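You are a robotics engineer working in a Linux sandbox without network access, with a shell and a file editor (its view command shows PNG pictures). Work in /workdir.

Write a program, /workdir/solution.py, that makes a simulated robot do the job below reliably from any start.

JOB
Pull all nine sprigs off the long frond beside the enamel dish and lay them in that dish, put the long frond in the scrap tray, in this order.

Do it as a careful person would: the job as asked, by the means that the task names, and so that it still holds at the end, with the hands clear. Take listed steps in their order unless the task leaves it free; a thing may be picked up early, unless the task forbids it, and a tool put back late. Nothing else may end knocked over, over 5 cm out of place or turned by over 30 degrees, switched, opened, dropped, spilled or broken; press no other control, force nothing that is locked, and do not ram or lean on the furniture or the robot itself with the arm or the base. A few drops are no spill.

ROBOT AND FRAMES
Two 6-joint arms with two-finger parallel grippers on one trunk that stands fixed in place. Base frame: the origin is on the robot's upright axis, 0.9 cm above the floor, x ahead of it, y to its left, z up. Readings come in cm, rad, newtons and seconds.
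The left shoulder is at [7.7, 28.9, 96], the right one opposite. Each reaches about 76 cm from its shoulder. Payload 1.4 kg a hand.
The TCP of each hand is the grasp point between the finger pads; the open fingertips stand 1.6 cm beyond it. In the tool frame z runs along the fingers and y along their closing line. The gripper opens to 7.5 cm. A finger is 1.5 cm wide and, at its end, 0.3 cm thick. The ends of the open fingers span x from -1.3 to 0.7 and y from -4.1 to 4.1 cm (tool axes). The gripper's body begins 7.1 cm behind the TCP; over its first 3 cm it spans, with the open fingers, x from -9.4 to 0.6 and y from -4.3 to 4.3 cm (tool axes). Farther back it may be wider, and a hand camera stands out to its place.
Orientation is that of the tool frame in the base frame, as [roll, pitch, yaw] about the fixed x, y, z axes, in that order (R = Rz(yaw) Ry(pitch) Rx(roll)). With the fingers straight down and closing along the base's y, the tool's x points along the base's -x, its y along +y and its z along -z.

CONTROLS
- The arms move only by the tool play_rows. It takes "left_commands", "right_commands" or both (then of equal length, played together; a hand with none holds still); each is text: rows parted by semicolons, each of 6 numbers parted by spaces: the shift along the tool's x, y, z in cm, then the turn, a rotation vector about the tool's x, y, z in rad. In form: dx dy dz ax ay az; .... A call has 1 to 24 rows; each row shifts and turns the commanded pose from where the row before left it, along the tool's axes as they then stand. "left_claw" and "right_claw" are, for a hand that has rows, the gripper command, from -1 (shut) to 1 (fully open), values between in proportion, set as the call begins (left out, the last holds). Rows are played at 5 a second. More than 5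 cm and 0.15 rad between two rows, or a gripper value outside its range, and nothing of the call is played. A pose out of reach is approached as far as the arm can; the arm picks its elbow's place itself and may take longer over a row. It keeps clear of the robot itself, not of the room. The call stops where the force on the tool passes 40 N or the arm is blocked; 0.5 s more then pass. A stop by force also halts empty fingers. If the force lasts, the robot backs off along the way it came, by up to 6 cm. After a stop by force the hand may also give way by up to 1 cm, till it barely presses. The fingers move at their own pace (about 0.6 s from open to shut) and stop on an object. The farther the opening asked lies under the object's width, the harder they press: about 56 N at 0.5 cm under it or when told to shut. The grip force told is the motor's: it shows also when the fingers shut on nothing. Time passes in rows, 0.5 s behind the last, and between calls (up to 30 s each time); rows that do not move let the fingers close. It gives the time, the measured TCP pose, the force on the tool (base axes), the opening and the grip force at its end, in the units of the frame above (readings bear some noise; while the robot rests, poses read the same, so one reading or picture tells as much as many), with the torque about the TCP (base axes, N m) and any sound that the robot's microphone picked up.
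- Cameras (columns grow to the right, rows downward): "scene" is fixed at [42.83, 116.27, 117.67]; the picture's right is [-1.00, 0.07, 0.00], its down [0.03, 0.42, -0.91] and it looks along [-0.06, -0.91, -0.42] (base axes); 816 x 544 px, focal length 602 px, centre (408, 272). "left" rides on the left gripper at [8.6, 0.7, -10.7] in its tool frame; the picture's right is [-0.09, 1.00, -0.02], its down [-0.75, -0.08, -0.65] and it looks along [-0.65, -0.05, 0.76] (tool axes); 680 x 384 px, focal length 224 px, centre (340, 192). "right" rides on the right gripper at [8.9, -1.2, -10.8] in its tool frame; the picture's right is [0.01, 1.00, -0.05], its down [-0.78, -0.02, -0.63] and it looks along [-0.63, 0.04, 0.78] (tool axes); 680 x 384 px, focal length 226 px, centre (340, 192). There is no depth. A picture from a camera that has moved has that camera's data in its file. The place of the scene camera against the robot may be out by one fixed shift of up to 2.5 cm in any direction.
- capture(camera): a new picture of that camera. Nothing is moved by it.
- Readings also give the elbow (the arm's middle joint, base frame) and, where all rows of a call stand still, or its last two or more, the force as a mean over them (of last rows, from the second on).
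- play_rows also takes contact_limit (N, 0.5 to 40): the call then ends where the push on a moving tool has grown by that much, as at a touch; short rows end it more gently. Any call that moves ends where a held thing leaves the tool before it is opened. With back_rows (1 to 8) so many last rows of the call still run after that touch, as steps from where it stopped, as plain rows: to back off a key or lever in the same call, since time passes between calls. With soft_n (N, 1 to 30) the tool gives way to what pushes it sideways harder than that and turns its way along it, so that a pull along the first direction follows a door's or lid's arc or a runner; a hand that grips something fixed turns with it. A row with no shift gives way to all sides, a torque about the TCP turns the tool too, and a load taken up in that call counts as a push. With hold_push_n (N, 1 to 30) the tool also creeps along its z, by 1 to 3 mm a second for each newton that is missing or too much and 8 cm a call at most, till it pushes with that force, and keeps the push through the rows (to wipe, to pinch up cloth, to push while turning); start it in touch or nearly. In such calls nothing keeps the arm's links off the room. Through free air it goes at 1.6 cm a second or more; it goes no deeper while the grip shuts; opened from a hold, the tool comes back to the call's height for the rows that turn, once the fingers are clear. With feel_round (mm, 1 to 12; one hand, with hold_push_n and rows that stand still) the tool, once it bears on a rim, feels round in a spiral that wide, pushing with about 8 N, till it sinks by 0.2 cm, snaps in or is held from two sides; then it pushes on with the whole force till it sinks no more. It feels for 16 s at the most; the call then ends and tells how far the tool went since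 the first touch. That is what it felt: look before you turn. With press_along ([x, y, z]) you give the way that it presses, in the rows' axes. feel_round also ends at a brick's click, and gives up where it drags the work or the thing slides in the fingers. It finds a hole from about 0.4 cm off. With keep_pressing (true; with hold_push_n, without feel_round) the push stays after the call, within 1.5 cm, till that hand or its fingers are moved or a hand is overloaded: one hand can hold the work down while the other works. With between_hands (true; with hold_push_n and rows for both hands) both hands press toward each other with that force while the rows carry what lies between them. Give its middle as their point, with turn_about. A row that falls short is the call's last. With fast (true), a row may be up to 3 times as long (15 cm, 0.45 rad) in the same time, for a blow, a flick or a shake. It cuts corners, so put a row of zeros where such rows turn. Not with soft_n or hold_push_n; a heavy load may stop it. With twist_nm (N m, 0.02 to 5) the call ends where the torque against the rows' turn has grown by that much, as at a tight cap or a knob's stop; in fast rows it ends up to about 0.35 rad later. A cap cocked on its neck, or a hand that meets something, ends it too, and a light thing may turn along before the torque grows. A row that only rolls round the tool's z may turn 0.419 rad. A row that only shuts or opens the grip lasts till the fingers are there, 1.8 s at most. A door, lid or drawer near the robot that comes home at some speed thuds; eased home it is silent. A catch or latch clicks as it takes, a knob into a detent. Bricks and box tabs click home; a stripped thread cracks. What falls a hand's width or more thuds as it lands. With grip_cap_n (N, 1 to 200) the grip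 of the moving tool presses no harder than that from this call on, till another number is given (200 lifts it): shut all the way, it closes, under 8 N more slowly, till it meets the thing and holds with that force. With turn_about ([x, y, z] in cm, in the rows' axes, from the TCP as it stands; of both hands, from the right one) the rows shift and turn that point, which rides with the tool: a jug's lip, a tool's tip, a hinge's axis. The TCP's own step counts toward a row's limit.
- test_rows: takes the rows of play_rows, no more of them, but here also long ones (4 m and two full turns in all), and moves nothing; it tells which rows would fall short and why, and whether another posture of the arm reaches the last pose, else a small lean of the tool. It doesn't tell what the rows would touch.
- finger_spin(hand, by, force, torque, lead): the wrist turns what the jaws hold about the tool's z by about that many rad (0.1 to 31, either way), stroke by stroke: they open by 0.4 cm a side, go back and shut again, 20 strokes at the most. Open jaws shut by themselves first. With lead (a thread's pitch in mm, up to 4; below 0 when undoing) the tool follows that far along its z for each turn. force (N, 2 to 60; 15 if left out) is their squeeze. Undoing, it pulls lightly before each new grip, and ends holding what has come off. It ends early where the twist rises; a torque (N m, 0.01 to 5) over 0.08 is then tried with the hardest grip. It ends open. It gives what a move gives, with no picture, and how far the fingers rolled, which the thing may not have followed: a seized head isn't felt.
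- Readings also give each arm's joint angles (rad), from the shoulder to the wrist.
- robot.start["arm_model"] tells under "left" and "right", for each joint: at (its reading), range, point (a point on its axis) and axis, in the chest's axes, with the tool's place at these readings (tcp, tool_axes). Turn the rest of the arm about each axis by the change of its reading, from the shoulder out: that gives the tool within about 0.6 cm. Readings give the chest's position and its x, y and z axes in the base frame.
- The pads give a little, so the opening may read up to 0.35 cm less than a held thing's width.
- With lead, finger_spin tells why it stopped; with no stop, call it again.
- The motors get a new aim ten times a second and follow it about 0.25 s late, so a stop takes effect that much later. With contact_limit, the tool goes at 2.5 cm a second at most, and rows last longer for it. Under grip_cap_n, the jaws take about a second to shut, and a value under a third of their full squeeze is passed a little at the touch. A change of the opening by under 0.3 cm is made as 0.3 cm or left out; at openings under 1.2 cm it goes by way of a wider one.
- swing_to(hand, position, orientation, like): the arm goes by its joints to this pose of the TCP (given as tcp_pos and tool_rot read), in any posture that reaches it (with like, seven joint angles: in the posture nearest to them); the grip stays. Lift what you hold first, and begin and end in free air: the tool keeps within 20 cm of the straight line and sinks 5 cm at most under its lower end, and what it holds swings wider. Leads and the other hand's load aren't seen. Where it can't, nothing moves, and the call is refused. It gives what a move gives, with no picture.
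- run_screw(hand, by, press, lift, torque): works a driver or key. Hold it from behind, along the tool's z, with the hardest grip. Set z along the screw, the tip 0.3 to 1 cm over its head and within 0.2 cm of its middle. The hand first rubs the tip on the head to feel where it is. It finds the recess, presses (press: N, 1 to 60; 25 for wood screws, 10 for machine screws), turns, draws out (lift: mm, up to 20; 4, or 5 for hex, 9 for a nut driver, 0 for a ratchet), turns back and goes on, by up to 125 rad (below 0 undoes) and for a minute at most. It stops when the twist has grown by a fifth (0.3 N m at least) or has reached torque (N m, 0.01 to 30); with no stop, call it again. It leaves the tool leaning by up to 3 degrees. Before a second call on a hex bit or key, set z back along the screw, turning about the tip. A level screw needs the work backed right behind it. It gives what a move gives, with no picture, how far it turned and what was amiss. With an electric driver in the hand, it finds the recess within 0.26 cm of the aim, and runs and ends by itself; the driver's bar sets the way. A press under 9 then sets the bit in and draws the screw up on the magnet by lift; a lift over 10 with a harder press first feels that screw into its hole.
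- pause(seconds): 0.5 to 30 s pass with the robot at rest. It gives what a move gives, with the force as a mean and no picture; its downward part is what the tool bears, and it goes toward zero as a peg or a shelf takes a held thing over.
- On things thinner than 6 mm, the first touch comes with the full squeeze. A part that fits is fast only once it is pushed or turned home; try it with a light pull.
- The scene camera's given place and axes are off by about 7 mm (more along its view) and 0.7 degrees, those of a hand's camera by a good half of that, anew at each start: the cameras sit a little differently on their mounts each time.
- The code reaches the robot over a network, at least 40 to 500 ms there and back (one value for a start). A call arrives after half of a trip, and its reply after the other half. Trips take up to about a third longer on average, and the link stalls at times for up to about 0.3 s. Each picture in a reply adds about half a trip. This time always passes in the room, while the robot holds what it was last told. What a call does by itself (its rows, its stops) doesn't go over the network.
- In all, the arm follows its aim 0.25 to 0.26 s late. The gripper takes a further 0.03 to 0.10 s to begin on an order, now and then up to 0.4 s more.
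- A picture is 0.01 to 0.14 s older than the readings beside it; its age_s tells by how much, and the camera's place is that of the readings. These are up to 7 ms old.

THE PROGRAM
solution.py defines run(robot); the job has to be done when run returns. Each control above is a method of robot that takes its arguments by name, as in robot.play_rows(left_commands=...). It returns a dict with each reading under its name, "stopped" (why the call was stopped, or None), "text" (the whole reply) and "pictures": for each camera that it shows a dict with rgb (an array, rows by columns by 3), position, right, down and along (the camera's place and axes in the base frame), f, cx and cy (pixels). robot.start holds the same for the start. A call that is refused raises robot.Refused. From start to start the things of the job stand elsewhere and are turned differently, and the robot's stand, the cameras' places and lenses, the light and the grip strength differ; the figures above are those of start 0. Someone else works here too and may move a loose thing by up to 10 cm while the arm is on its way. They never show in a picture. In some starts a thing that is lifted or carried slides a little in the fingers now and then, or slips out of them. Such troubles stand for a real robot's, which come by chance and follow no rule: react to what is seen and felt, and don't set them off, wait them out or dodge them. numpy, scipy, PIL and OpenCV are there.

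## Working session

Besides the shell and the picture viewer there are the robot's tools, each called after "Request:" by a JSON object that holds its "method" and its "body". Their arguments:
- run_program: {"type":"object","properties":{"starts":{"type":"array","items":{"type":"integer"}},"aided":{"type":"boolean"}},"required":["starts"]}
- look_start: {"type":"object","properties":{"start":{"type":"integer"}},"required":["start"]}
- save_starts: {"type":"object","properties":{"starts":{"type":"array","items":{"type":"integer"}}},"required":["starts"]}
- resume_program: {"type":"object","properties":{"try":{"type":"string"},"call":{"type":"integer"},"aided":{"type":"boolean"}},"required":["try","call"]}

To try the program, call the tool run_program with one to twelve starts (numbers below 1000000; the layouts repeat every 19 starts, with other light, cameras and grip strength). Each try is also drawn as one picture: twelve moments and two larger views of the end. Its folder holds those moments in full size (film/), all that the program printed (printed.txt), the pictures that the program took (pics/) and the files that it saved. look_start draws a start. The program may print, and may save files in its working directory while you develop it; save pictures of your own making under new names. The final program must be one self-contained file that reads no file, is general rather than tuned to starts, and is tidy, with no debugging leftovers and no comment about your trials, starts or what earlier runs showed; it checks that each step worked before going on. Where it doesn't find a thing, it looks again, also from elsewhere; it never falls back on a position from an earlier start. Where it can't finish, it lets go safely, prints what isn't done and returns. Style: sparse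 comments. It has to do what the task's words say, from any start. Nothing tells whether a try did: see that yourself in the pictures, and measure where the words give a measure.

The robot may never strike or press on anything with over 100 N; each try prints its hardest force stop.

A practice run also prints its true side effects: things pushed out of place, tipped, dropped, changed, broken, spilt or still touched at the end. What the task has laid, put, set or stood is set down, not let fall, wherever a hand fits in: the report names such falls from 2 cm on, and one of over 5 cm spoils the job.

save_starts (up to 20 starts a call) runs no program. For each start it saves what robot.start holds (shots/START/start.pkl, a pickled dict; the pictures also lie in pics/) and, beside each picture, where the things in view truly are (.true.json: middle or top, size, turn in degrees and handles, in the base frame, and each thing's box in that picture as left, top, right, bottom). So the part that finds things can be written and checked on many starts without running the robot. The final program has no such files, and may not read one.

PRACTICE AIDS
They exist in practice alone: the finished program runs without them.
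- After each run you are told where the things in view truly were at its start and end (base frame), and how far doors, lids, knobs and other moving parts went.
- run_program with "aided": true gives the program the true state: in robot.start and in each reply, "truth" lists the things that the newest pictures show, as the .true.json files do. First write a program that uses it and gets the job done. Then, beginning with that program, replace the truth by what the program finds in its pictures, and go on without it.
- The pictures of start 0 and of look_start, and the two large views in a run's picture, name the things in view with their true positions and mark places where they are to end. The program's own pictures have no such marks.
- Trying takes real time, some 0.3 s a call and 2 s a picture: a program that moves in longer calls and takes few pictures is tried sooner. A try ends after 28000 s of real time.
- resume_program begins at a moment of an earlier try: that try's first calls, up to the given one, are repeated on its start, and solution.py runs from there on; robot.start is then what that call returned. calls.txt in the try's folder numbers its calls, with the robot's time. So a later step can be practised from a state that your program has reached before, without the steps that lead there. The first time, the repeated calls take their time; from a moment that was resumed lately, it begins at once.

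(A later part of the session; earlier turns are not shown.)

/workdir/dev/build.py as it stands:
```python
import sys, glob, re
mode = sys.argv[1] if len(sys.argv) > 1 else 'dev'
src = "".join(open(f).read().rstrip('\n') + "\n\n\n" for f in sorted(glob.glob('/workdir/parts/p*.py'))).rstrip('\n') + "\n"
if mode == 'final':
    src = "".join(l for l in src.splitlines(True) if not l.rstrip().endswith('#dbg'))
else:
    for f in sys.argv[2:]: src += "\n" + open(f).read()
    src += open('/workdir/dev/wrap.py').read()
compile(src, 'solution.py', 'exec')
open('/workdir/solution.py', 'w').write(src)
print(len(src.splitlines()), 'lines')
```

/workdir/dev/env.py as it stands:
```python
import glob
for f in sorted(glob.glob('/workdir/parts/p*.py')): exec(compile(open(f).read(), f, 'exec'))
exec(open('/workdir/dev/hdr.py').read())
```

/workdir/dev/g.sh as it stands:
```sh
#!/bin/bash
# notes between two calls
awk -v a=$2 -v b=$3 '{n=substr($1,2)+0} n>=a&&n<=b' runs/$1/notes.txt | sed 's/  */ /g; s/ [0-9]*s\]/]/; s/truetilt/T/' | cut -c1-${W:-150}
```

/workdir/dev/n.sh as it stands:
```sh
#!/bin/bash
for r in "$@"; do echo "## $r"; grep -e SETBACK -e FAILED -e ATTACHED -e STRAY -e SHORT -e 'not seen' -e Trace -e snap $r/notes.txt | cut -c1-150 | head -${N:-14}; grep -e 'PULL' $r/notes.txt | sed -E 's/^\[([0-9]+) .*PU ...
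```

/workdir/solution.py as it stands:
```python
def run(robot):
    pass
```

```bash
cd /workdir; cat parts/p3* parts/p4*
```

```text
# ---------------------------------------------------------------- camera calibration, dish and tray

def fingertip_shift(views):
    """How far the camera sits from its stated mount, judged by the wide-open fingertips."""
    view, per_cm = views[0], 40
    light = np.max([v.light for v in views], 0)
    tips, rays = [], []
    for side in (-1, 1):
        tip = np.array([0.5, side * (view.opening / 2 + 0.13), FINGERTIP[2]])
        grid = tip + plane_grid((-3, 3), (-4, 3), per_cm)[..., [2, 0, 1]]
        patch = np.exp(np.nan_to_num(view.sample(light, view.tool(grid)), nan=1.0))
        across, along, _ = np.moveaxis(plane_grid((-1, 1), (-1.4, 0.5), per_cm), -1, 0)
        wedge = (along < 0) & (np.abs(across - 0.1 * side * along) < 0.15 - 0.25 * along)
        fit = cv2.matchTemplate(np.minimum(patch, 2.2), -blur(wedge, 3), cv2.TM_CCOEFF_NORMED)
        _, score, _, (left, top) = cv2.minMaxLoc(fit)
        window = np.s_[top:top + wedge.shape[0], left:left + wedge.shape[1]]
        level = (np.median(patch[window][wedge]) + np.median(patch[window][along > 0.2])) / 2
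        parts, _ = ndimage.label(patch[window] < level)
        finger = grid[window][parts == np.bincount(parts[wedge], minlength=2)[1:].argmax() + 1]
        if score < 0.7 or len(finger) == 0:
            return None
        end = finger[finger[:, 2] > finger[:, 2].max() - 0.15]
        tips.append(tip)
        rays.append(np.r_[end[:, :2].mean(0), end[:, 2].max()])
    camera = view.tool.inverse(view.camera.p)
    across = [np.eye(3) - np.outer(ray, ray) for ray in unit(rays - camera)]
    return np.linalg.solve(sum(across), sum(a @ tip for a, tip in zip(across, tips))) - camera


def best_placement(image, grid, template, yaws, favour=1.0):
    """Slide and turn template(xy), which is centred on the origin, over an image of a plane grid."""
    step = grid[0, 1, 0] - grid[0, 0, 0]
    half = int(28 / step)
    patch = np.dstack(np.meshgrid(*[step * np.arange(-half, half + 1)] * 2))
    padded = cv2.copyMakeBorder(np.float32(np.nan_to_num(image)), *[half] * 4, cv2.BORDER_CONSTANT)
    best = (-np.inf, None, 0.0)
    for yaw in yaws:
        weights = np.float32(template(patch @ rot(yaw * UP)[:2, :2]))
        _, score, _, (column, row) = cv2.minMaxLoc(favour * cv2.matchTemplate(padded, weights, cv2.TM_CCORR))
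        if score > best[0]:
            best = (score, grid[row, column], yaw)
    return best[0], Pose.level(*best[1:])


class Vessel:
    """A shallow rounded box; its frame lies under its middle, with x along its length."""

    floor = 0.4

    def __init__(self, half, corner, height):
        self.half, self.corner, self.height, self.pose = np.array(half), corner, height, None
        points, normals, inner = [], [], lifted(self.half - corner)
        for quarter in range(4):
            out, along = heading(quarter * np.pi / 2), heading((quarter + 1) * np.pi / 2)
            first, last = (out - along) * inner, (out + along) * inner
            line = np.linspace(first, last, int(np.linalg.norm(last - first) / 0.6))
            bend = [heading((quarter + part) * np.pi / 2) for part in (0.25, 0.5, 0.75)]
            points += list(line) + [last] * len(bend)
            normals += [out] * len(line) + bend
        self.normals = np.array(normals)
        self.edge = np.array(points) + corner * self.normals + height * UP

    def edge_distance(self, xy):
        beyond = np.abs(xy[..., :2]) - self.half + self.corner
        return np.linalg.norm(np.maximum(beyond, 0), axis=-1) + np.minimum(beyond.max(-1), 0) - self.corner

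    def find(self, view, heights, x_range=(15, 80), y_range=(-35, 100)):
        """Search a stretch of the bench at the given heights; None if the vessel isn't seen."""
        found = []
        for z in heights:
            grid = plane_grid(x_range, y_range, 2, z)
            found.append(best_placement(self.evidence(view, grid), grid, self.template,
                                        np.radians(np.arange(10, 171, 4))))
        fits = (self.fit(view, pose, tilt=0.05, lift=3.0) for _, pose in sorted(found, key=lambda item: -item[0]))
        return next((pose for pose in fits if pose), None)

    def follow(self, view):
        """Bring the known pose up to date from a picture; False if the vessel isn't seen."""
        seen = self.fit(view, self.pose) or self.find(view, [self.pose.p[2]])
        if seen is None or abs(seen.p[2] - self.pose.p[2]) > 1.5:
            note("   vessel not seen", type(self).__name__, getattr(self, "last", [])[:3])  #dbg
            return False
        seen = seen.turned(np.cross(seen.R[:, 2], UP), view.tool.p)
        self.pose = Pose.level(seen.p, seen.yaw)
        return True

    def fit(self, view, pose, tilt=0.02, lift=0.7):
        """Draw a pose onto the vessel's edge in a picture; None if too little of the edge agrees."""
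        points, normals = self.edge, self.normals
        spread = np.array([3.0, 3.0, lift, tilt, tilt, 0.1])

        def moved(x):
            return pose.turned(x[3:] * spread[3:], view.tool.p).shifted(x[:3] * spread[:3])

        x = np.zeros(6)
        for search in (2.6, 1.4, 0.7):
            now = moved(x)
            offsets = np.arange(-search, search, 0.04)
            response = self.edge_response(view, now(points[:, None] + offsets[:, None] * normals[:, None]))
            in_view = np.isfinite(response[:, np.abs(offsets) < 0.5]).all(1)
            response = np.nan_to_num(response)
            seen = in_view & (response.max(1) > 1)
            if seen.sum() < 30:
                return None
            near_peak = np.abs(offsets - offsets[response.argmax(1), None]) < 0.4
            weight = np.maximum(response - response.max(1, keepdims=True) / 2, 1e-9) * near_peak
            edge = view.pixels(now(points + (weight @ offsets / weight.sum(1))[:, None] * normals))[seen]
            along = view.pixels(now(points + 0.1 * np.cross(UP, normals))) - view.pixels(now(points))
            across = unit(along[:, ::-1] * [1, -1])[seen]

            def misses(x):
                return dot(view.pixels(moved(x)(points[seen])) - edge, across)

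            x = least_squares(lambda x: np.r_[softened(misses(x), 2.5 * search) / 1.5, x], x).x
        agree = np.abs(misses(x)) < 2.0
        sides = np.abs(normals[seen][agree]).sum(0)[:2]
        self.last = (agree.sum(), in_view.sum(), np.abs(misses(x))[agree].mean().round(2), edge[agree])  #dbg
        return moved(x) if agree.sum() > 0.78 * in_view.sum() and sides.min() > 7 else None


class Dish(Vessel):
    """Known by its blue rim."""

    PER_CM, REACH = 5, 24

    def __init__(self):
        super().__init__((14.35, 9.85), 2.4, 2.9)
        self.grid = plane_grid(*[(-self.REACH, self.REACH)] * 2, self.PER_CM, self.floor + SPRIG_HEIGHT / 2)
        self.leafy = np.zeros(self.grid.shape[:2], bool)
        self.free = np.full(self.leafy.shape, 99.0)

    def take_stock(self, view):
        """Note where leaves lie in the dish."""
        leaf = view.sample(view.unhidden(view.leaf), self.pose(self.grid))
        self.leafy = np.where(np.isnan(leaf), self.leafy, leaf > 0.55) & (self.edge_distance(self.grid) < -0.8)
        covered = cv2.morphologyEx(np.uint8(self.leafy), cv2.MORPH_OPEN, disc(1))
        covered = cv2.morphologyEx(covered, cv2.MORPH_CLOSE, disc(7))
        self.free = np.minimum(cv2.distanceTransform(1 - covered, cv2.DIST_L2, 5) / self.PER_CM, 99)

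    def room(self, points):
        """Distance from points in the dish's frame to the nearest leaf that lies in it."""
        cells = np.round((points[..., :2] + self.REACH) * self.PER_CM)
        cells = np.clip(cells, 0, len(self.free) - 1).astype(int)
        return self.free[cells[..., 1], cells[..., 0]]

    def mark_clutter(self, view):
        rays = view.rays(np.dstack(np.indices(view.leaf.shape)[::-1])) @ self.pose.R
        camera = self.pose.inverse(view.camera.p)
        slopes = rays[..., :2] / np.maximum(-rays[..., 2:], 0.2)
        room = self.room(camera[:2] + slopes * (camera[2] - self.grid[0, 0, 2]))
        view.clutter = room < 0.6 + 0.7 * np.linalg.norm(slopes, axis=-1)

    def rim(self, view):
        ridge = cv2.morphologyEx(view.blue, cv2.MORPH_TOPHAT, disc(9))
        return view.unhidden(np.minimum(ridge / 0.1, (view.blue + 0.2) / 0.1), 3)

    def evidence(self, view, grid):
        bold = cv2.dilate(np.uint8(self.rim(view) > 1.8), disc(1))
        return blur(np.nan_to_num(view.sample(bold, grid + self.height * UP)), 1.5)

    def template(self, xy):
        distance = np.abs(self.edge_distance(xy))
        return (distance < 0.6) - 0.2 * ((distance > 2) & (distance < 4))

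    def edge_response(self, view, lines):
        return view.sample(self.rim(view), lines)


class Tray(Vessel):
    """Known by its dark grey shape on the bench."""

    def __init__(self):
        super().__init__((18.87, 5.87), 1.5, 3.5)

    def evidence(self, view, grid):
        signs = (0.85 - view.light) / 0.4, (view.blue + 0.17) / 0.1, (0.2 - view.green) / 0.1
        grey = np.where(view.near_hand, np.nan, np.clip(signs, 0, 1).prod(0))
        return view.sample(grey, grid + self.height / 2 * UP) - 0.5

    def template(self, xy):
        distance = self.edge_distance(xy)
        return (distance < 0) - 1.2 * ((distance > 1.5) & (distance < 4.5))

    def edge_response(self, view, lines):
        """The step to the lighter bench or, where the wall's outside shows, the light rim above it."""
        light = view.sample(np.where(view.near_hand, np.nan, view.light), lines)
        step = ndimage.gaussian_filter1d(light, 3, axis=1, order=1, mode="nearest")
        ridge = light - ndimage.grey_opening(np.nan_to_num(light), (1, 21), mode="nearest")
        facing = dot(unit(view.camera.p - lines.mean(1)), unit(lines[:, -1] - lines[:, 0])) > 0.28
        return np.where(facing[:, None], 12 * ridge, 90 * step)


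def wrist_skew(views, poses):
    """The turn about the wrist's axes that brings sightings of one thing level and together."""
    def misses(x):
        out = [x[:3] / 0.08]
        for view, pose in zip(views, poses):
            pose = pose.turned(x[:3] @ view.wrist_axes, view.tool.p)
            out += [(pose.p - x[3:6]) / 0.3, rotvec(pose.R @ rot(-x[6] * UP)) / 0.012]
        return np.concatenate(out)

    x = least_squares(misses, np.r_[0, 0, 0, poses[-1].p, poses[-1].yaw]).x
    note("   skew", np.degrees(x[:3]), "misses", np.abs(misses(x)).max())  #dbg
    if np.abs(misses(x)).max() > 4:
        raise Setback("the sightings of the dish don't agree")
    return x[:3], Pose.level(x[3:6], x[6])


# ---------------------------------------------------------------- the frond's shape and pose

STEM_LENGTH, STEM_RADIUS, SPRIG_HEIGHT = 33.0, 0.3, 1.8
STEM_MIDDLE, STEM_ENDS = np.array([STEM_LENGTH / 2, 0, STEM_RADIUS]), np.outer([0, STEM_LENGTH], [1, 0, 0])
# Frond frame: from under the butt, x along the stem. Roughly where each sprig joins and has its middle.
SPRIG_ROOTS = np.outer([7.0, 7.0, 14.4, 14.4, 21.9, 21.9, 28.8, 28.8, STEM_LENGTH], [1, 0])
SPRIG_MIDDLES = np.array([[9.5, -5], [9, 5], [17, -4.5], [16.5, 5], [24.5, -4], [25, 4],
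                          [32, -3.5], [32, 3], [38, 0]])
SPRIG_DIRECTIONS = lifted(unit(SPRIG_MIDDLES - SPRIG_ROOTS))
POINTS_PER_CM = 14


def sprig_distances(xy):
    along = SPRIG_DIRECTIONS[:, :2]
    offset = xy[..., None, :] - SPRIG_MIDDLES
    return np.linalg.norm(offset - np.clip(dot(offset, along), -1, 1)[..., None] * along, axis=-1)


def spot_frond(view, near, sprigs, yaw=None):
    """Rough pose of a frond with the given sprigs that lies somewhere round a spot on the bench, or None."""
    middle = np.array([STEM_LENGTH / 2, 0, SPRIG_HEIGHT / 3])

    def contrast(inner, outer):
        return inner / max(inner.sum(), 1) - 1.5 * outer / max(outer.sum(), 1)

    def template(xy):
        xy = xy + middle[:2]
        sprig = sprig_distances(xy)[..., sprigs].min(-1, initial=99)
        stem = np.hypot(xy[..., 0] - np.clip(xy[..., 0], 0, STEM_LENGTH), xy[..., 1])
        return np.dstack([contrast(sprig < 1.9, (sprig > 2.9) & (sprig < 6)), contrast(stem < 0.6, (stem > 1) & (stem < 2))])

    grid = near + plane_grid((-32, 32), (-42, 42), 2.5, middle[2])
    evidence = view.sample(blur(np.dstack([view.leaf, view.stalk]) * ~view.clutter[..., None], 1), grid)
    favour = 1 / (1 + (np.linalg.norm(grid - near, axis=-1) / 28) ** 4)
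    yaws = np.arange(-np.pi, np.pi, 0.05) if yaw is None else yaw + np.arange(-1.2, 1.2, 0.03)
    score, pose = best_placement(evidence, grid, template, yaws, favour)
    note("   spot", score, pose.p, np.degrees(pose.yaw))  #dbg
    return pose @ Pose(-middle) if score > (0.35 if sprigs else 0.13) else None


def follow_features(views, grid):
    """Pixels of the same spots in several views, matched on a plane grid; nan where not seen."""
    textures, leaves, masks = [], [], []
    for view in views:
        light = view.sample(view.unhidden(view.light, 2), grid)
        good = np.isfinite(light) & (unit(view.camera.p - grid)[..., 2] > 0.55)
        light = np.where(np.isfinite(light), light, np.nanmedian(light))
        light -= blur(light, 6)
        textures.append(np.uint8(np.clip(128 + 45 * light / np.sqrt(blur(light ** 2, 8) + 1e-3), 0, 255)))
        leaves.append(blur(np.nan_to_num(view.sample(view.leaf, grid)) * good, 3))
        masks.append(cv2.erode(np.uint8(good), disc(7)))
    flow = dict(winSize=(13, 13), maxLevel=2, flags=cv2.OPTFLOW_USE_INITIAL_FLOW)
    steps = np.array([grid[0, 1], grid[1, 0]]) - grid[0, 0]
    tracks = []
    for texture, leaf, mask in zip(textures, leaves, masks):
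        spots = cv2.goodFeaturesToTrack(texture, 160, 0.05, 8, mask=mask, blockSize=7)
        if spots is None:
            continue
        spots, seen = spots[:, 0], []
        for view, other, other_leaf, other_mask in zip(views, textures, leaves, masks):
            shift = np.float32(cv2.minMaxLoc(cv2.matchTemplate(np.pad(other_leaf, 30), leaf, cv2.TM_CCORR))[3]) - 30
            there, found, error = cv2.calcOpticalFlowPyrLK(texture, other, spots, spots + shift, **flow)
            back = cv2.calcOpticalFlowPyrLK(other, texture, there, there - shift, **flow)[0]
            good = (found[:, 0] > 0) & (error[:, 0] < 22) & (np.linalg.norm(back - spots, axis=1) < 0.5)
            good &= ndimage.map_coordinates(other_mask, there.T[::-1], order=0) > 0
            seen.append(np.where(good[:, None], view.pixels(grid[0, 0] + there @ steps), np.nan))
        tracks += [track for track in np.stack(seen, 1) if np.isfinite(track[:, 0]).sum() >= 3]
    if len(tracks) < 100:
        raise Setback("the pictures of the frond don't match")
    return np.array(tracks)


def adjust_cameras(views, stated, tracks, x):
    """Bundle adjustment that keeps the cameras near their stated poses; gives the well-fixed points."""
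    seen = np.isfinite(tracks[..., 0])

    def triangulate(x):
        for view, camera, own in zip(views, stated, x[3:].reshape(-1, 6)):
            turn = 0.07 * x[:3] @ view.wrist_axes + 0.012 * own[:3]
            view.camera = camera.turned(turn, view.tool.p).shifted(0.3 * own[3:])
        rays = np.stack([view.rays(np.nan_to_num(tracks[:, i])) for i, view in enumerate(views)], 1)
        across = (np.eye(3) - rays[..., None] * rays[..., None, :]) * seen[..., None, None]
        centres = np.einsum("tvij,vj->ti", across, [view.camera.p for view in views])
        points = np.linalg.solve(across.sum(1), centres[..., None])[..., 0]
        return points, np.nan_to_num(np.stack([view.pixels(points) for view in views], 1) - tracks)

    def misses(x, tolerance):
        errors = triangulate(x)[1]
        errors = errors / np.sqrt(1 + (errors ** 2).sum((1, 2), keepdims=True) / tolerance ** 2)
        return np.r_[errors[seen].ravel() / 0.4, x]

    for tolerance in (15, 4, 1.1):
        x = least_squares(misses, x, args=(tolerance,), max_nfev=6).x
    points, errors = triangulate(x)
    return x, points[np.abs(errors).max((1, 2)) < 0.6]


def consensus(views, images, grid):
    """What most views see at the points of a grid, and how much they disagree."""
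    samples = np.array([view.sample(image, grid) for view, image in zip(views, images)])
    steepness = np.float32([unit(view.camera.p - grid)[..., 2] for view in views])
    weights = trust = steepness ** 4 * np.isfinite(samples[..., 0]) + 1e-6
    samples = np.nan_to_num(samples)
    for _ in range(3):
        mean = (samples * trust[..., None]).sum(0) / trust.sum(0)[..., None]
        apart = ((samples - mean) ** 2).sum(-1)
        trust = weights / (apart + 0.02)
    return mean, (weights * apart / (apart + 0.04)).sum(0) / weights.sum(0)


class Frond:
    """The leaves of each sprig as points in the frond's frame, learnt from views of it on the bench."""

    def __init__(self, views, rough):
        stated = [view.camera for view in views]
        x = np.zeros(3 + 6 * len(views))
        for _ in range(2):
            tracks = follow_features(views, rough(plane_grid((-5, 45), (-13, 13), 10, 0.5)))
            x, points = adjust_cameras(views, stated, tracks, x)
        note("   BA", len(tracks), len(points), np.degrees(0.07 * x[:3]), np.abs(x[3:]).max())  #dbg
        self.skew = 0.07 * x[:3]
        bench = self.bench_plane(views, points, rough)
        images = [np.dstack([view.unhidden(2 * view.green, 2), view.light]) for view in views]
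        whole = bench(plane_grid((-3, 43), (-11, 11), 4))
        for view, image in zip(views, images):
            image -= np.nanmedian(view.sample(image, whole)[view.sample(view.unhidden(view.leaf), whole) < 0.1], 0)
        self.pose = self.stem_line(views, images, bench)
        self.sweep(views, images)
        cloud = self.cloud(range(len(SPRIG_ROOTS)))
        note("   learnt likeness", np.array([likeness(*compare(view, self.pose, *cloud, 0.1)[2:]) for view in views]))  #dbg
        if min(likeness(*compare(view, self.pose, *cloud, 0.1)[2:]) for view in views) < 0.75:
            raise Setback("the frond moved while it was looked at")

    @staticmethod
    def bench_plane(views, points, rough):
        leafy = np.nanmedian([view.sample(cv2.dilate(view.leaf, disc(4)), points[None])[0] for view in views], 0)
        local = rough.inverse(points[leafy < 0.2]) - [20, 0, 0]
        if len(local) < 10:
            raise Setback("the bench under the frond wasn't made out")

        def misses(k):
            return np.r_[softened((local[:, 2] - local[:, :2] @ k[:2] - k[2]) / 0.1, 1.5), k[:2] / 0.02]

        plane = least_squares(misses, [0, 0, np.median(local[:, 2])]).x
        note("   plane", np.degrees(plane[:2]), plane[2], len(local), np.median(np.abs(misses(plane))))  #dbg
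        return rough @ Pose().turned([plane[1], -plane[0], 0], np.array([20, 0, 0])).shifted(plane[2] * UP)

    @staticmethod
    def stem_line(views, images, bench):
        grid = plane_grid((-6, 30), (-3, 3), 20, STEM_RADIUS)
        colour = consensus(views, images, bench(grid))[0]
        pale_green = np.clip(colour[..., 0], 0, 0.3) * np.clip(2 + colour[..., 1] / 0.25, 0, 1)
        ridge = blur(pale_green, 2)
        ridge -= (np.roll(ridge, 10, 0) + np.roll(ridge, -10, 0)) / 2
        along, columns = grid[0, :, 0], np.arange(grid.shape[1])
        lines = np.array([np.linspace(*ends, len(along)).round().astype(int)
                          for ends in itertools.product(range(len(grid)), repeat=2)])
        rows = lines[ridge[lines, columns].sum(1).argmax()]
        profile = ridge[rows, columns][along < 6]
        end = np.cumsum(profile - np.median(profile[-50:]) / 2).argmin()
        butt, ahead = grid[rows[end], end], grid[rows[-1], -1] - grid[rows[0], 0]
        note("   stem", butt, ridge[rows, columns].mean(), np.median(profile[-50:]))  #dbg
        return bench @ Pose.level(butt - STEM_RADIUS * UP, np.arctan2(ahead[1], ahead[0]))

    def sweep(self, views, images):
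        """Give each spot of the frond the height at which the views agree best on its colour."""
        grid = plane_grid((3, 43), (-11, 11), POINTS_PER_CM)
        least = np.full(grid.shape[:2], np.inf)
        green = np.zeros_like(least)
        for height in np.arange(0, 2.4, 0.12):
            colour, discord = consensus(views, images, self.pose(lifted(grid[..., :2], height)))
            discord = blur(discord, POINTS_PER_CM / 4) + blur(discord, 1) / 4
            better = discord < least
            least[better], green[better], grid[better, 2] = discord[better], colour[better, 0], height
        on_stem = (np.abs(grid[..., 1]) < 0.45) & (grid[..., 0] < STEM_LENGTH)
        leafy = np.uint8(green > np.where(on_stem, 0.8, 0.55) * np.percentile(green, 95))
        leafy = cv2.morphologyEx(leafy, cv2.MORPH_OPEN, disc(2)) > 0
        self.debug = grid, green, leafy  #dbg
        points, patch = grid[leafy], ndimage.label(leafy)[0][leafy]
        distance = sprig_distances(points[:, :2])
        votes = np.zeros((patch.max() + 1, len(SPRIG_ROOTS)))
        np.add.at(votes, (patch, distance.argmin(1)), 1)
        owner = np.where(votes[patch] > 0.25 * votes[patch].max(1, keepdims=True), distance, np.inf).argmin(1)
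        self.leaves = [points[(owner == i) & (distance[:, i] < 4.3)] for i in range(len(SPRIG_ROOTS))]
        if min(len(leaves) for leaves in self.leaves) < 3 * POINTS_PER_CM ** 2:
            raise Setback("not every sprig was seen")
        self.hulls = [convex(np.vstack([leaves[:, :2], root])) for leaves, root in zip(self.leaves, SPRIG_ROOTS)]

    def cloud(self, sprigs):
        """Points on the stem and the given sprigs, the area that each stands for, and which are leaf."""
        along, around = np.meshgrid(np.arange(0, STEM_LENGTH, 0.1), np.linspace(0, 2 * np.pi, 12, endpoint=False))
        radius = STEM_RADIUS * (1 - 0.55 * along / STEM_LENGTH)
        stem = np.dstack([along, radius * np.cos(around), STEM_RADIUS + radius * np.sin(around)]).reshape(-1, 3)
        points = np.vstack([stem] + [self.leaves[i] for i in sprigs])
        areas = np.full(len(points), POINTS_PER_CM ** -2.0)
        areas[:len(stem)] = 0.2 * radius.ravel() / len(around)
        return points, areas, np.arange(len(points)) >= len(stem)

    def outline(self, sprigs):
        """Points along the top of the stem and round the top of the given sprigs."""
        stem = lifted(np.outer(np.arange(0, STEM_LENGTH, 0.2), [1, 0]), 2 * STEM_RADIUS)
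        return np.vstack([stem] + [polygon_points(self.hulls[i]) + SPRIG_HEIGHT * UP for i in sprigs])

    def track(self, view, pose, sprigs, about, spread):
        """Refine a pose until the drawn frond covers the pictured one; also tells how well it does.

        spread is the doubt about the pose: shifts along and turns about the frond's axes at a point.
        """
        self.last = [np.zeros(6)]  #dbg
        if not sprigs:
            return track_stem(view, pose, about, spread)
        cloud, x = self.cloud(sprigs), np.zeros(6)
        for softness in np.geomspace(1.3, 0.1, 16):
            now = pose @ Pose().turned(x[3:], about).shifted(x[:3])
            where, slope, drawn, seen, share = compare(view, now, *cloud, softness)
            change = -np.c_[slope, np.cross(where - about, slope)]
            weight = 80 * share / ((0.25 * drawn.max(initial=0.01)) ** 2 + (seen - drawn) ** 2)
            x += np.linalg.solve(np.diag(spread ** -2) + change.T * weight @ change,
                                 change.T * weight @ (seen - drawn) - x / spread ** 2)
        self.last = [x]  #dbg
        return pose @ Pose().turned(x[3:], about).shifted(x[:3]), likeness(drawn, seen, share)

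    def leafiness(self, view, pose):
        """How leafy each sprig's place looks; nan where it is mostly hidden or seen too flatly."""
        image = np.where(view.clutter | view.near_hand, np.nan, view.leaf)
        values = np.full(len(self.leaves), np.nan)
        for sprig, leaves in enumerate(map(pose, self.leaves)):
            seen = view.sample(image, leaves[None])
            if np.isfinite(seen).mean() > 0.4 and unit(view.camera.p - leaves.mean(0))[2] > 0.55:
                values[sprig] = np.nanmean(seen)
        return values


def track_stem(view, pose, about, spread):
    """As Frond.track, for the bare stem: the picture is searched for its line, and that line for its ends."""
    image = view.uncluttered(view.stalk, 2)
    camera = pose.inverse(view.camera.p)
    along, offsets = np.arange(-6, STEM_LENGTH + 6, 0.2), np.arange(-6, 6, 0.08)
    axis = lifted(np.outer(along, [1, 0]), STEM_RADIUS)
    normal = unit(np.cross([1, 0, 0], camera - axis[0]))
    grid = axis + offsets[:, None, None] * normal
    stalk = view.sample(image, pose(grid))
    signs = ndimage.gaussian_filter1d(np.nan_to_num(stalk - 0.3), 1.2, axis=0)
    on_stem, columns = np.abs(along - STEM_LENGTH / 2) < STEM_LENGTH / 2, np.arange(len(along))
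    weight = on_stem / np.linalg.norm(axis - camera, axis=1)

    ends = np.indices((len(offsets),) * 2).reshape(2, -1).T
    sway = np.c_[[normal] * 2, np.cross(axis[[0, -1]] - about, normal)] * spread
    surprise = dot(offsets[ends] @ np.linalg.inv(sway @ sway.T + 0.3 * np.eye(2)), offsets[ends])
    lines = np.linspace(*ends.T, len(along), axis=1).round().astype(np.int16)
    rows = lines[(signs[lines, columns] @ weight / weight.sum() - 0.003 * surprise).argmax()]
    line, profile = grid[rows, columns], stalk[rows, columns]
    seen = np.isfinite(profile)
    found = np.flatnonzero(on_stem & (profile > 0.3))
    if len(found) < 25:
        return pose, 0.0
    plane = unit(np.cross(line[0] - camera, line[-1] - camera))
    marks = [(axis[i], plane / 0.05) for i in found[[0, -1]]]
    for end, way in ((0, -1), (STEM_LENGTH, 1)):
        i = (way * np.cumsum(signs[rows, columns]) - 0.1 * (along - end) ** 2).argmax()
        if seen[max(i - 6, 0):i + 7].all() and abs(along[i] - end) < 4 < abs(about[0] - end):
            marks.append(([end, 0, STEM_RADIUS], np.cross(plane, unit(line[i] - camera)) / 0.3))

    def moved(x):
        return Pose().turned(x[3:] * spread[3:], about).shifted(x[:3] * spread[:3])

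    points, normals = map(np.array, zip(*marks))
    x = least_squares(lambda x: np.r_[dot(moved(x)(points) - camera, normals), x], np.zeros(6)).x
    note("    stem", x * spread, along[found[[0, -1]]], [m[0][0] for m in marks[2:]])  #dbg
    return pose @ moved(x), np.average(profile[seen] > 0.3, weights=weight[seen])


def polygon_points(corners, step=0.1):
    sides = [np.linspace(a, b, int(np.linalg.norm(b - a) / step) + 1, endpoint=False)
             for a, b in zip(corners, np.roll(corners, -1, 0))]
    return lifted(np.vstack(sides))


def likeness(drawn, seen, share):
    return share @ (drawn * seen) / np.sqrt((share @ drawn ** 2) * (share @ seen ** 2) + 1e-4)


def compare(view, pose, points, areas, is_leaf, softness):
    """Draw a cloud as the view would show it, and blur drawing and picture by softness (cm).

    For pixels near the drawing: their place and the drawing's slope in the cloud's frame,
    both values, and the share that each should have in a fit.
    """
    image, tones = view.leaf, np.where(is_leaf, 1, 0.35)
    camera = pose.inverse @ view.camera
    depth = camera.inverse(points)[:, 2]
    pixels = np.round(view.pixels(pose(points))).astype(int)
    inside = (pixels >= 0).all(1) & (pixels < image.shape[::-1]).all(1) & (depth > 3)
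    if not inside.any():
        return np.zeros((0, 3)), np.zeros((0, 3)), np.zeros(0), np.zeros(0), np.zeros(0)
    covers = areas * (view.f / depth) ** 2 * np.where(is_leaf, np.abs(camera.p - points)[:, 2] / depth + 0.1, 1)
    cover, toned, deep = (
        blur(np.bincount(pixels[inside] @ [1, image.shape[1]], (covers * value)[inside], image.size)
             .reshape(image.shape), 0.7) for value in (1, tones, depth))
    drawn = toned / np.maximum(cover, 1)
    clear = np.isfinite(view.uncluttered(image, 2))
    sigma = np.clip(softness * view.f / np.percentile(depth[inside], 20), 1, 20)
    every = np.s_[::int(sigma), ::int(sigma)]
    slope = blur(np.dstack(np.gradient(drawn)[::-1]) * clear[..., None], sigma)[every]
    drawn, seen, cover, deep = np.moveaxis(
        blur(np.dstack([drawn, np.where(clear, image, drawn), cover, deep]), sigma)[every], -1, 0)
    near = (cover > 0.01 * cover.max()) & clear[every]
    rays = (np.argwhere(near)[:, ::-1] * int(sigma) - view.centre) / view.f
    local = lifted(rays, 1.0) * (deep[near] / cover[near])[:, None]
    slope = np.c_[slope[near], -dot(slope[near], rays)] * view.f / local[:, 2:]
    share = np.linalg.norm(local, axis=1) ** -2
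    return camera(local), slope @ camera.R.T, drawn[near], seen[near], share / (share.sum() + 1e-3)
```

```bash
cd /workdir; cat dev/wrap.py; cat dev/t43.py; N=14 bash dev/n.sh runs/031*
```

```text
# ---- dev wrapper
import pickle, time, traceback
np.set_printoptions(linewidth=200, suppress=True, precision=2)
LOG = []; NOTES = []; TRUTH = {}; STATE = {}
SNAPS = {}
def freeze(job):
    import io
    f = io.BytesIO()
    class P(pickle.Pickler):
        def persistent_id(s, o):
            if o is job.left.robot: return 'robot'
            if isinstance(o, type) and globals().get(o.__name__) is o: return o.__name__
            if isinstance(o, np.ndarray) and o.nbytes > 20000:
                key = f'#{hash(o.tobytes())}'; SNAPS.setdefault(key, o.copy()); return key
    P(f).dump(job.__dict__); return f.getvalue()
def thaw(job, robot, run, call):
    import io
    store = pickle.load(open(f'/workdir/runs/{run}/snaps.pkl', 'rb'))
    class U(pickle.Unpickler):
        def persistent_load(s, name): return robot if name == 'robot' else store[name] if name[0] == '#' else globals()[name]
    old = U(io.BytesIO(store[max(k for k in store if isinstance(k, int) and k <= call)])).load()
    for k, v in old.items():
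        if k in ('left', 'right'): v.__dict__ = {**job.__dict__[k].__dict__, **v.__dict__}
        job.__dict__[k] = v
if 'RESUME' in globals():
    _init = Job.__init__
    def init(self, robot):
        _init(self, type('R', (), {'start': pickle.load(open('/workdir/shots/0/start.pkl', 'rb'))})); thaw(self, robot, *RESUME)
    Job.__init__ = init
def note(*a):
    if a[0] == '==': SNAPS[len(LOG) - 1 + globals().get('RESUME', (0, 0))[1]] = freeze(STATE['job'])
    t = next((r['t'] for r in LOG[::-1] if 't' in r), 0)
    NOTES.append(f"[{len(LOG) - 1} {t:.0f}s] " + " ".join(str(np.round(x, 2) if isinstance(x, (float, np.floating)) else x) for x in a))
    if STATE.get('echo'): print(NOTES[-1])
def keep(r):
    for p in (r.get('pictures') or {}).values(): p['index'] = len(LOG)
    for t in r.get('truth') or []:
        if 'top' in t and 'centre' not in t: t = {**t, 'centre': list(np.array(t['top']) + [0, 0, 1.35]), 'tilt': 0}
        TRUTH[t['name'] if t['name'] != 'leafy sprig' else tuple(t['size'][:2])] = t
    LOG.append({k: ({c: {a: (b if a != 'rgb' or STATE.get('offline') else cv2.imencode('.png', np.asarray(b), [cv2.IMWRITE_PNG_COMPRESSION, 1])[1]) for a, b in p.items()} for c, p in v.items()} if k == 'pictures' else v) for k, v in r.items()})
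def truth_error(pose, at=(0, 0, 0), name='long frond'):
    if name not in TRUTH: return ''
    f = TRUTH[name]; a = np.radians(f['yaw'])
    mid = {'long frond': [16.5, 0, .3], 'enamel dish': [0, 0, 1.5], 'scrap tray': [0, 0, 1.75]}[name]
    return f"ERR {pose(mid) - f['centre']} yaw {np.degrees(wrap(2 * (pose.yaw - a)) / 2):.1f} truetilt {f['tilt']}"
class Logged:
    def __init__(s, robot):
        s.robot = robot; s.start = robot.start; s.Refused = robot.Refused; keep(robot.start)
    def __getattr__(s, name):
        def call(**kw):
            r = getattr(s.robot, name)(**kw); keep({**r, 'call': (name, kw)})
            for line in r['text'].splitlines():
                if line.startswith('heard'): note('     HEARD', name, line)
            for side in ('left', 'right'):
                if r.get(side + '_gripper_width', 0) > 1.0 and r.get(side + '_gripper_force', 0) > 6: note('     FORCE', side, r[side + '_gripper_width'], r[side + '_gripper_force'])
            return r
        return call
SIGHTS = []
def flat(p): return (p.p, p.R)
if 'Frond' in globals():
    _track = Frond.track
    def track(self, view, pose, sprigs, about, spread):
        out = _track(self, view, pose, sprigs, about, spread); views = [view]
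        STATE['model'] = (self.leaves, self.hulls, self.debug)
        SIGHTS.append(dict(call=len(LOG) - 1, views=[(v.picture['index'], flat(v.camera), flat(v.tool), v.opening, np.packbits(v.clutter)) for v in views],
                           pose=flat(pose), sprigs=list(sprigs), about=about, spread=spread, out=flat(out[0]), likeness=out[1]))
        return out
    Frond.track = track
_run = run
def run(robot):
    t0 = time.process_time()
    try: _run(Logged(robot))
    except BaseException: note(traceback.format_exc()); print(traceback.format_exc()[-600:])
    finally:
        note('cpu', time.process_time() - t0)
        if True:
            pickle.dump(SNAPS, open('snaps.pkl', 'wb')); pickle.dump(LOG, open('log.pkl', 'wb')); pickle.dump((STATE.get('model'), SIGHTS), open('sights.pkl', 'wb')); open('notes.txt', 'w').write("\n".join(NOTES) + "\n")
exec(open('/workdir/dev/env.py').read())
ims=[]
sprig=int(sys.argv[1])
for run in sys.argv[2:]:
    (leaves,hulls,debug),_=pickle.load(open(run+'/sights.pkl','rb'))
    F=Frond.__new__(Frond);F.leaves,F.hulls=leaves,hulls
    points=np.vstack([leaves[sprig],lifted(SPRIG_ROOTS[sprig],STEM_RADIUS)]);others=F.outline(range(sprig))
    edge, along = polygon_points(convex(points[:, :2])), np.arange(-4, 4, 0.1);o=[]
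    for deg in range(-120,-19,5):
        yaw=np.radians(deg);frame = Pose.level(points.mean(0) * [1, 1, 0], yaw)
        own, outline, near = map(frame.inverse, (points, edge, others))
        cuts = np.abs(outline[:, 0] - along[:, None]) < 0.3
        chords = np.where(cuts, outline[:, 1], -9).max(1) - np.where(cuts, outline[:, 1], 9).min(1)
        sides, width = (own[:, 1].min(), own[:, 1].max()), np.ptp(own[:, 1])
        heights = [own[np.abs(own[:, 1] - side) < 0.3, 2].mean() for side in sides]
        spot = np.array([along[chords > chords.max() - 0.15].mean(), np.mean(sides), np.mean(heights)])
        abreast = np.abs(near[:, 0] - spot[0]) < 1.25 + 0.4 * near[:, 2]
        beside = np.abs(near[abreast, 1] - spot[1]).min(initial=9) - width / 2
        if -85<=deg<=-35: o.append(f"{deg}:{width:.1f}/{width-chords.max():.2f}/b{beside:.1f}/h{heights[0]:.1f},{heights[1]:.1f}")
    print(*o)
    im=np.zeros((400,400,3),np.uint8);c=points.mean(0);px=lambda p:np.int32((p[...,:2]-c[:2])*[36,-36]+200)
    for p in points: cv2.circle(im,px(p),2,cv2.applyColorMap(np.uint8([[p[2]/2.4*255]]),cv2.COLORMAP_JET)[0,0].tolist(),-1)
    for p in others: cv2.circle(im,px(p),1,(160,160,160),-1)
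    cv2.polylines(im,[px(hulls[sprig])],True,(255,255,255))
    g=min(edge_grasps(points,others),key=lambda g:g.cost)
    for y in(-1,1): cv2.line(im,*px(g.tool([[-1.6,y*g.width/2,-.2],[.7,y*g.width/2,-.2]])),(255,0,255),2)
    ims.append(im)
cv2.imwrite('/workdir/v/a.png',np.hstack(ims))
## runs/031_start101
[141 234s]      SHORT stopped in row 4 (left hand): the held thing left the tool; the commanded pose is now the measured one
[141 234s] SETBACK the left arm stopped: stopped in row 4 (left hand): the held thing left the tool; the commanded pose is now the measured one
[142 236s]      SHORT stopped in row 3 (left hand): the held thing left the tool; the commanded pose is now the measured one
[142 236s] SETBACK the right arm stopped: stopped in row 3 (left hand): the held thing left the tool; the commanded pose is now the measured one
[148 245s] SETBACK a sprig slipped out of the hand
[386 656s]      SHORT left [ 1.26 -0.52  0.5 ] 0.06
77:s8 175 4.6 4.24 3.9 2 1;110:s7 -120 4.7 3.86 3.9 3 1;140:s6 -70 4.5 4.05 4.05 0 1;166:s5 -110 4.5 3.67 3.69 1 1;189:s4 -75 5.2 4.62 4.62 0 1;266:s3 -115 4.6 4.2 4.2 1 1;294:s2 -69 5.1 4.83 4.43 1 1;321:s1 -103 5.2 4.35 4.35 1 1;347:s0 -69 4.9 4.46 4.39 1 1;
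[403 684s] cpu 59.3
## runs/031_start109
[244 431s]      SHORT stopped in row 4 (left hand): the held thing left the tool; the commanded pose is now the measured one
[246 438s] SETBACK a sprig slipped out of the hand
[328 571s] SETBACK the hands can't meet at the next sprig
[330 574s] SETBACK the hands can't meet at the next sprig
[332 576s] SETBACK the hands can't meet at the next sprig
[334 579s] SETBACK the hands can't meet at the next sprig
[336 581s] SETBACK the hands can't meet at the next sprig
[338 584s] SETBACK the hands can't meet at the next sprig
[338 584s] FAILED the hands can't meet at the next sprig
78:s8 170 4.4 3.97 3.94 2 1;105:s7 -120 4.7 4.38 4.38 1 1;130:s6 -70 4.6 4.03 4.03 1 1;157:s5 -110 4.6 4.15 4.12 1 1;185:s4 -75 5.3 4.38 4.35 1 1;213:s3 -110 4.8 4.49 4.49 1 1;244:s2 -64 5.0 4.7 1.45 0 1;314:s1 -105 5.1 4.44 4.44 1 1;
[362 614s] cpu 59.45
## runs/031_start110
[285 483s]      SHORT right [ 0.46 -1.7  -0.09] 0.47
[286 484s]      SHORT right [ 0.38 -1.93 -0.42] 0.5
[344 587s]      SHORT right [ 0.01 -1.8   0.78] 0.46
[345 588s]      SHORT right [ 0.28 -1.86  0.48] 0.52
[346 589s]      SHORT stopped in row 1 (right hand): the arm was blocked; the commanded pose is now the measured one
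[346 589s] SETBACK the right arm stopped: stopped in row 1 (right hand): the arm was blocked; the commanded pose is now the measured one
[353 610s]      SHORT right [ 0.5  -1.84  1.08] 0.37
[354 612s]      SHORT right [ 0.72 -1.97  0.74] 0.44
[355 613s]      SHORT stopped in row 1 (right hand): the arm was blocked; the commanded pose is now the measured one
[355 613s] SETBACK the right arm stopped: stopped in row 1 (right hand): the arm was blocked; the commanded pose is now the measured one
[362 634s]      SHORT stopped in row 17 (right hand): the arm was blocked; the commanded pose is now the measured one
[362 634s] SETBACK the right arm stopped: stopped in row 17 (right hand): the arm was blocked; the commanded pose is now the measured one
[366 644s] SETBACK the hands can't meet at the next sprig
[368 647s] SETBACK the hands can't meet at the next sprig
76:s8 175 4.6 3.96 3.96 1 1;104:s7 -120 4.7 3.9 3.9 1 1;133:s6 -70 4.6 3.87 3.85 1 1;162:s5 -110 4.6 4.09 3.96 1 1;191:s4 -75 5.3 4.49 4.47 1 1;270:s3 -110 4.8 4.04 4.04 1 1;295:s2 -69 5.1 4.33 4.33 1 1;329:s1 -105 5.1 4.49 4.49 1 1;
[389 672s] cpu 61.41
## runs/031_start112
[137 176s]      SHORT left [-0.82 -1.14 -0.2 ] 0.67
[138 178s]      SHORT stopped in row 3 (left hand): the held thing left the tool; the commanded pose is now the measured one
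[140 182s] SETBACK a sprig slipped out of the hand
83:s8 165 4.5 3.85 3.83 2 1;111:s7 -120 4.6 3.98 3.98 2 1;138:s6 -70 4.5 3.92 2.9 2 1;163:s5 -110 4.5 3.51 3.51 3 1;189:s4 105 5.2 4.73 4.28 2 1;267:s3 -115 4.6 3.8 3.78 1 1;302:s2 109 5.0 4.36 4.36 1 1;328:s1 -105 5.1 4.19 4.19 1 1;355:s0 110 4.9 3.56 3.55 1 1;
[409 558s] cpu 59.8
## runs/031_start114
76:s8 175 4.6 3.85 3.85 1 1;104:s7 -120 4.7 4.51 4.14 1 1;133:s6 -70 4.7 3.74 3.74 1 1;167:s5 -110 4.6 3.81 3.81 1 1;201:s4 -80 5.5 4.33 4.33 1 1;276:s3 -116 4.7 4.18 4.18 1 1;302:s2 -69 5.1 4.33 4.33 1 1;335:s1 -105 5.2 4.44 4.44 1 1;362:s0 103 5.1 4.37 4.37 1 1;
[417 586s] cpu 59.63
## runs/031_start99
[262 342s] SETBACK the left hand didn't come into line
[411 551s]      SHORT left [ 0.31 -0.12  2.2 ] 0.37
[412 552s]      SHORT left [ 0.59 -0.41  3.98] 0.37
[413 553s] SETBACK the left hand met something
[440 591s]      SHORT stopped in row 4 (left hand): the held thing left the tool; the commanded pose is now the measured one
[442 598s] SETBACK a sprig slipped out of the hand
78:s8 175 4.6 3.96 3.96 2 1;116:s7 -120 4.7 4.32 3.99 2 1;145:s6 -69 4.6 3.9 3.9 2 1;223:s5 -109 4.6 3.96 3.96 1 1;294:s4 -80 5.4 4.5 4.5 1 1;322:s3 -115 4.7 4.05 4.02 1 1;354:s2 109 5.1 4.38 4.38 1 1;386:s1 -98 5.2 4.29 4.29 1 1;440:s0 -73 5.1 4.71 3.81 0 1;
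[497 666s] cpu 75.56
```

```bash
cd /workdir; python3 dev/build.py dev; cat dev/env.py; python3 dev/t43.py 5 runs/033_start125 runs/031_start99 runs/031_start114; W=170 bash dev/g.sh 033_start125 150 200 | head -70
```

```text
1872 lines
import glob
for f in sorted(glob.glob('/workdir/parts/p*.py')): exec(compile(open(f).read(), f, 'exec'))
exec(open('/workdir/dev/hdr.py').read())
-85:6.5/1.28/b2.0/h0.3,0.7 -80:7.0/1.47/b1.6/h0.3,0.7 -75:7.5/1.65/b1.3/h0.3,0.7 -70:7.9/1.63/b0.9/h0.3,0.6 -65:8.2/1.53/b0.6/h0.3,0.6 -60:8.5/1.43/b0.9/h0.3,0.6 -55:8.7/1.16/b-0.2/h0.3,0.6 -50:8.9/0.65/b-0.6/h0.3,0.6 -45:9.0/-0.00/b-1.2/h0.3,0.6 -40:9.0/-0.00/b-1.2/h0.3,0.6 -35:8.9/0.26/b-1.3/h0.3,0.6
-85:6.9/1.57/b1.8/h0.3,0.7 -80:7.4/1.80/b1.4/h0.3,0.7 -75:7.9/1.88/b1.1/h0.3,0.6 -70:8.3/1.88/b0.7/h0.3,0.6 -65:8.6/1.70/b0.4/h0.3,0.6 -60:8.9/1.52/b0.9/h0.3,0.6 -55:9.1/1.15/b-0.4/h0.3,0.6 -50:9.2/0.57/b-0.9/h0.3,0.6 -45:9.3/0.00/b-1.2/h0.3,0.6 -40:9.3/0.00/b-1.3/h0.3,0.6 -35:9.2/0.38/b-1.3/h0.3,0.6
-85:7.0/1.60/b1.8/h0.3,0.7 -80:7.5/1.84/b1.4/h0.3,0.7 -75:7.9/1.97/b1.0/h0.3,0.7 -70:8.3/1.96/b0.7/h0.3,0.7 -65:8.7/1.83/b0.5/h0.3,0.7 -60:9.0/1.62/b0.9/h0.3,0.7 -55:9.2/1.22/b-0.4/h0.3,0.7 -50:9.3/0.61/b-1.0/h0.3,0.7 -45:9.4/-0.00/b-1.2/h0.3,0.7 -40:9.4/0.00/b-1.3/h0.3,0.7 -35:9.3/0.45/b-1.4/h0.3,0.7
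[151] sight 0.87 x [-0.86 0.31 -0.15] [-0.1 -2.2 0.1] ERR [ 0.33 -0.77 -0.55] yaw -0.3 T 4 tilt [ 2.4 -0.4]
[151] plan 5 12.2
[151] MEET left [5] cost 0.55 at [-24. 10.5 3.99] 108.14 tips [23.81 2.29 -0.61] -107.57 [-0.52 -0.15] w 4.55 6.06
[157] sight 0.91 x [-0.17 -0.12 0.39] [ 0.6 -0.4 0.4] ERR [ 0.6 -0.64 0.14] yaw -0.1 T 1 tilt [0.7 0.2]
[157] line_up 3.6 [0.07 0.04 0.29] [ 0.6 -0.6 0.3]
[164] sight 0.9 x [ 0.12 -0.1 -0.12] [0.4 3.6 0.1] ERR [ 0.56 -0.52 0.09] yaw 1.1 T 3 tilt [-3.3 0.5]
[164] line_up 0.0 [-0.37 0.02 -1.26] [-3.4 1.1 2. ]
[168] sight 0.87 x [ 0.13 -0.2 0.15] [-0.3 1.2 -0.1] ERR [ 0.59 -0.42 0.23] yaw 0.8 T 4 tilt [-4.5 0.2]
[168] line_up 0.0 [ 0.12 -0.19 -0.29] [-1.2 0.6 0.1]
[171] sight 0.87 x [-0.04 -0. 0.08] [-0.2 0.6 -0.3] ERR [ 0.59 -0.41 0.27] yaw 1.2 T 5 tilt [-5.1 -0.3]
[171] line_up 0.0 [ 0.1 -0.19 -0.32] [-0.5 0.4 -0.7]
[173] sight 0.87 x [-0.03 -0.01 0.02] [ 0. 0.7 -0.2] ERR [ 0.67 -0.45 0.26] yaw 0.7 T 5 tilt [-5.7 -0.5]
[173] line_up 0.0 [ 0.13 -0.17 -0.32] [-0.5 0.2 -0.3]
[175] sight 0.87 x [ 0.11 0.03 -0.01] [ 0.1 0.7 -0.1] ERR [ 0.65 -0.45 0.24] yaw 0.4 T 6 tilt [-6.3 -1. ]
[175] line_up 0.0 [ 0.13 -0.17 -0.37] [-0.2 0.7 -0.4]
[175] SETBACK the left hand didn't come into line
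[177] == pluck
[182] sight 0.9 x [ 0.28 0.19 -0.58] [-0.3 -0.1 0.2] ERR [ 0.49 -0.26 -0.46] yaw -0.1 T 1 tilt [-0.1 0.1]
[182] plan 5 11.95
[182] MEET left [5] cost 0.55 at [-22.5 10.5 3.99] 108.14 tips [23.81 2.29 -0.61] -107.57 [-0.52 -0.15] w 4.55 6.06
[188] sight 0.91 x [-0.4 -0.07 0.46] [ 0.6 -0.1 0.5] ERR [ 0.67 -0.47 0.12] yaw 0.0 T 1 tilt [0.2 0. ]
[188] line_up 3.6 [-0.07 0.28 0.25] [ 0.4 -0.4 0.4]
[193] SETBACK the left hand met something
[195] == pluck
[198] sight 0.9 x [ 0.44 0.24 -0.44] [-0.5 1.1 -0.5] ERR [ 0.31 -0.34 -0.31] yaw -0.5 T 1 tilt [-1.3 0.1]
[198] plan 5 11.96
[198] MEET left [5] cost 0.55 at [-22.5 10.5 3.99] 108.14 tips [23.81 2.29 -0.61] -107.57 [-0.52 -0.15] w 4.55 6.06
```

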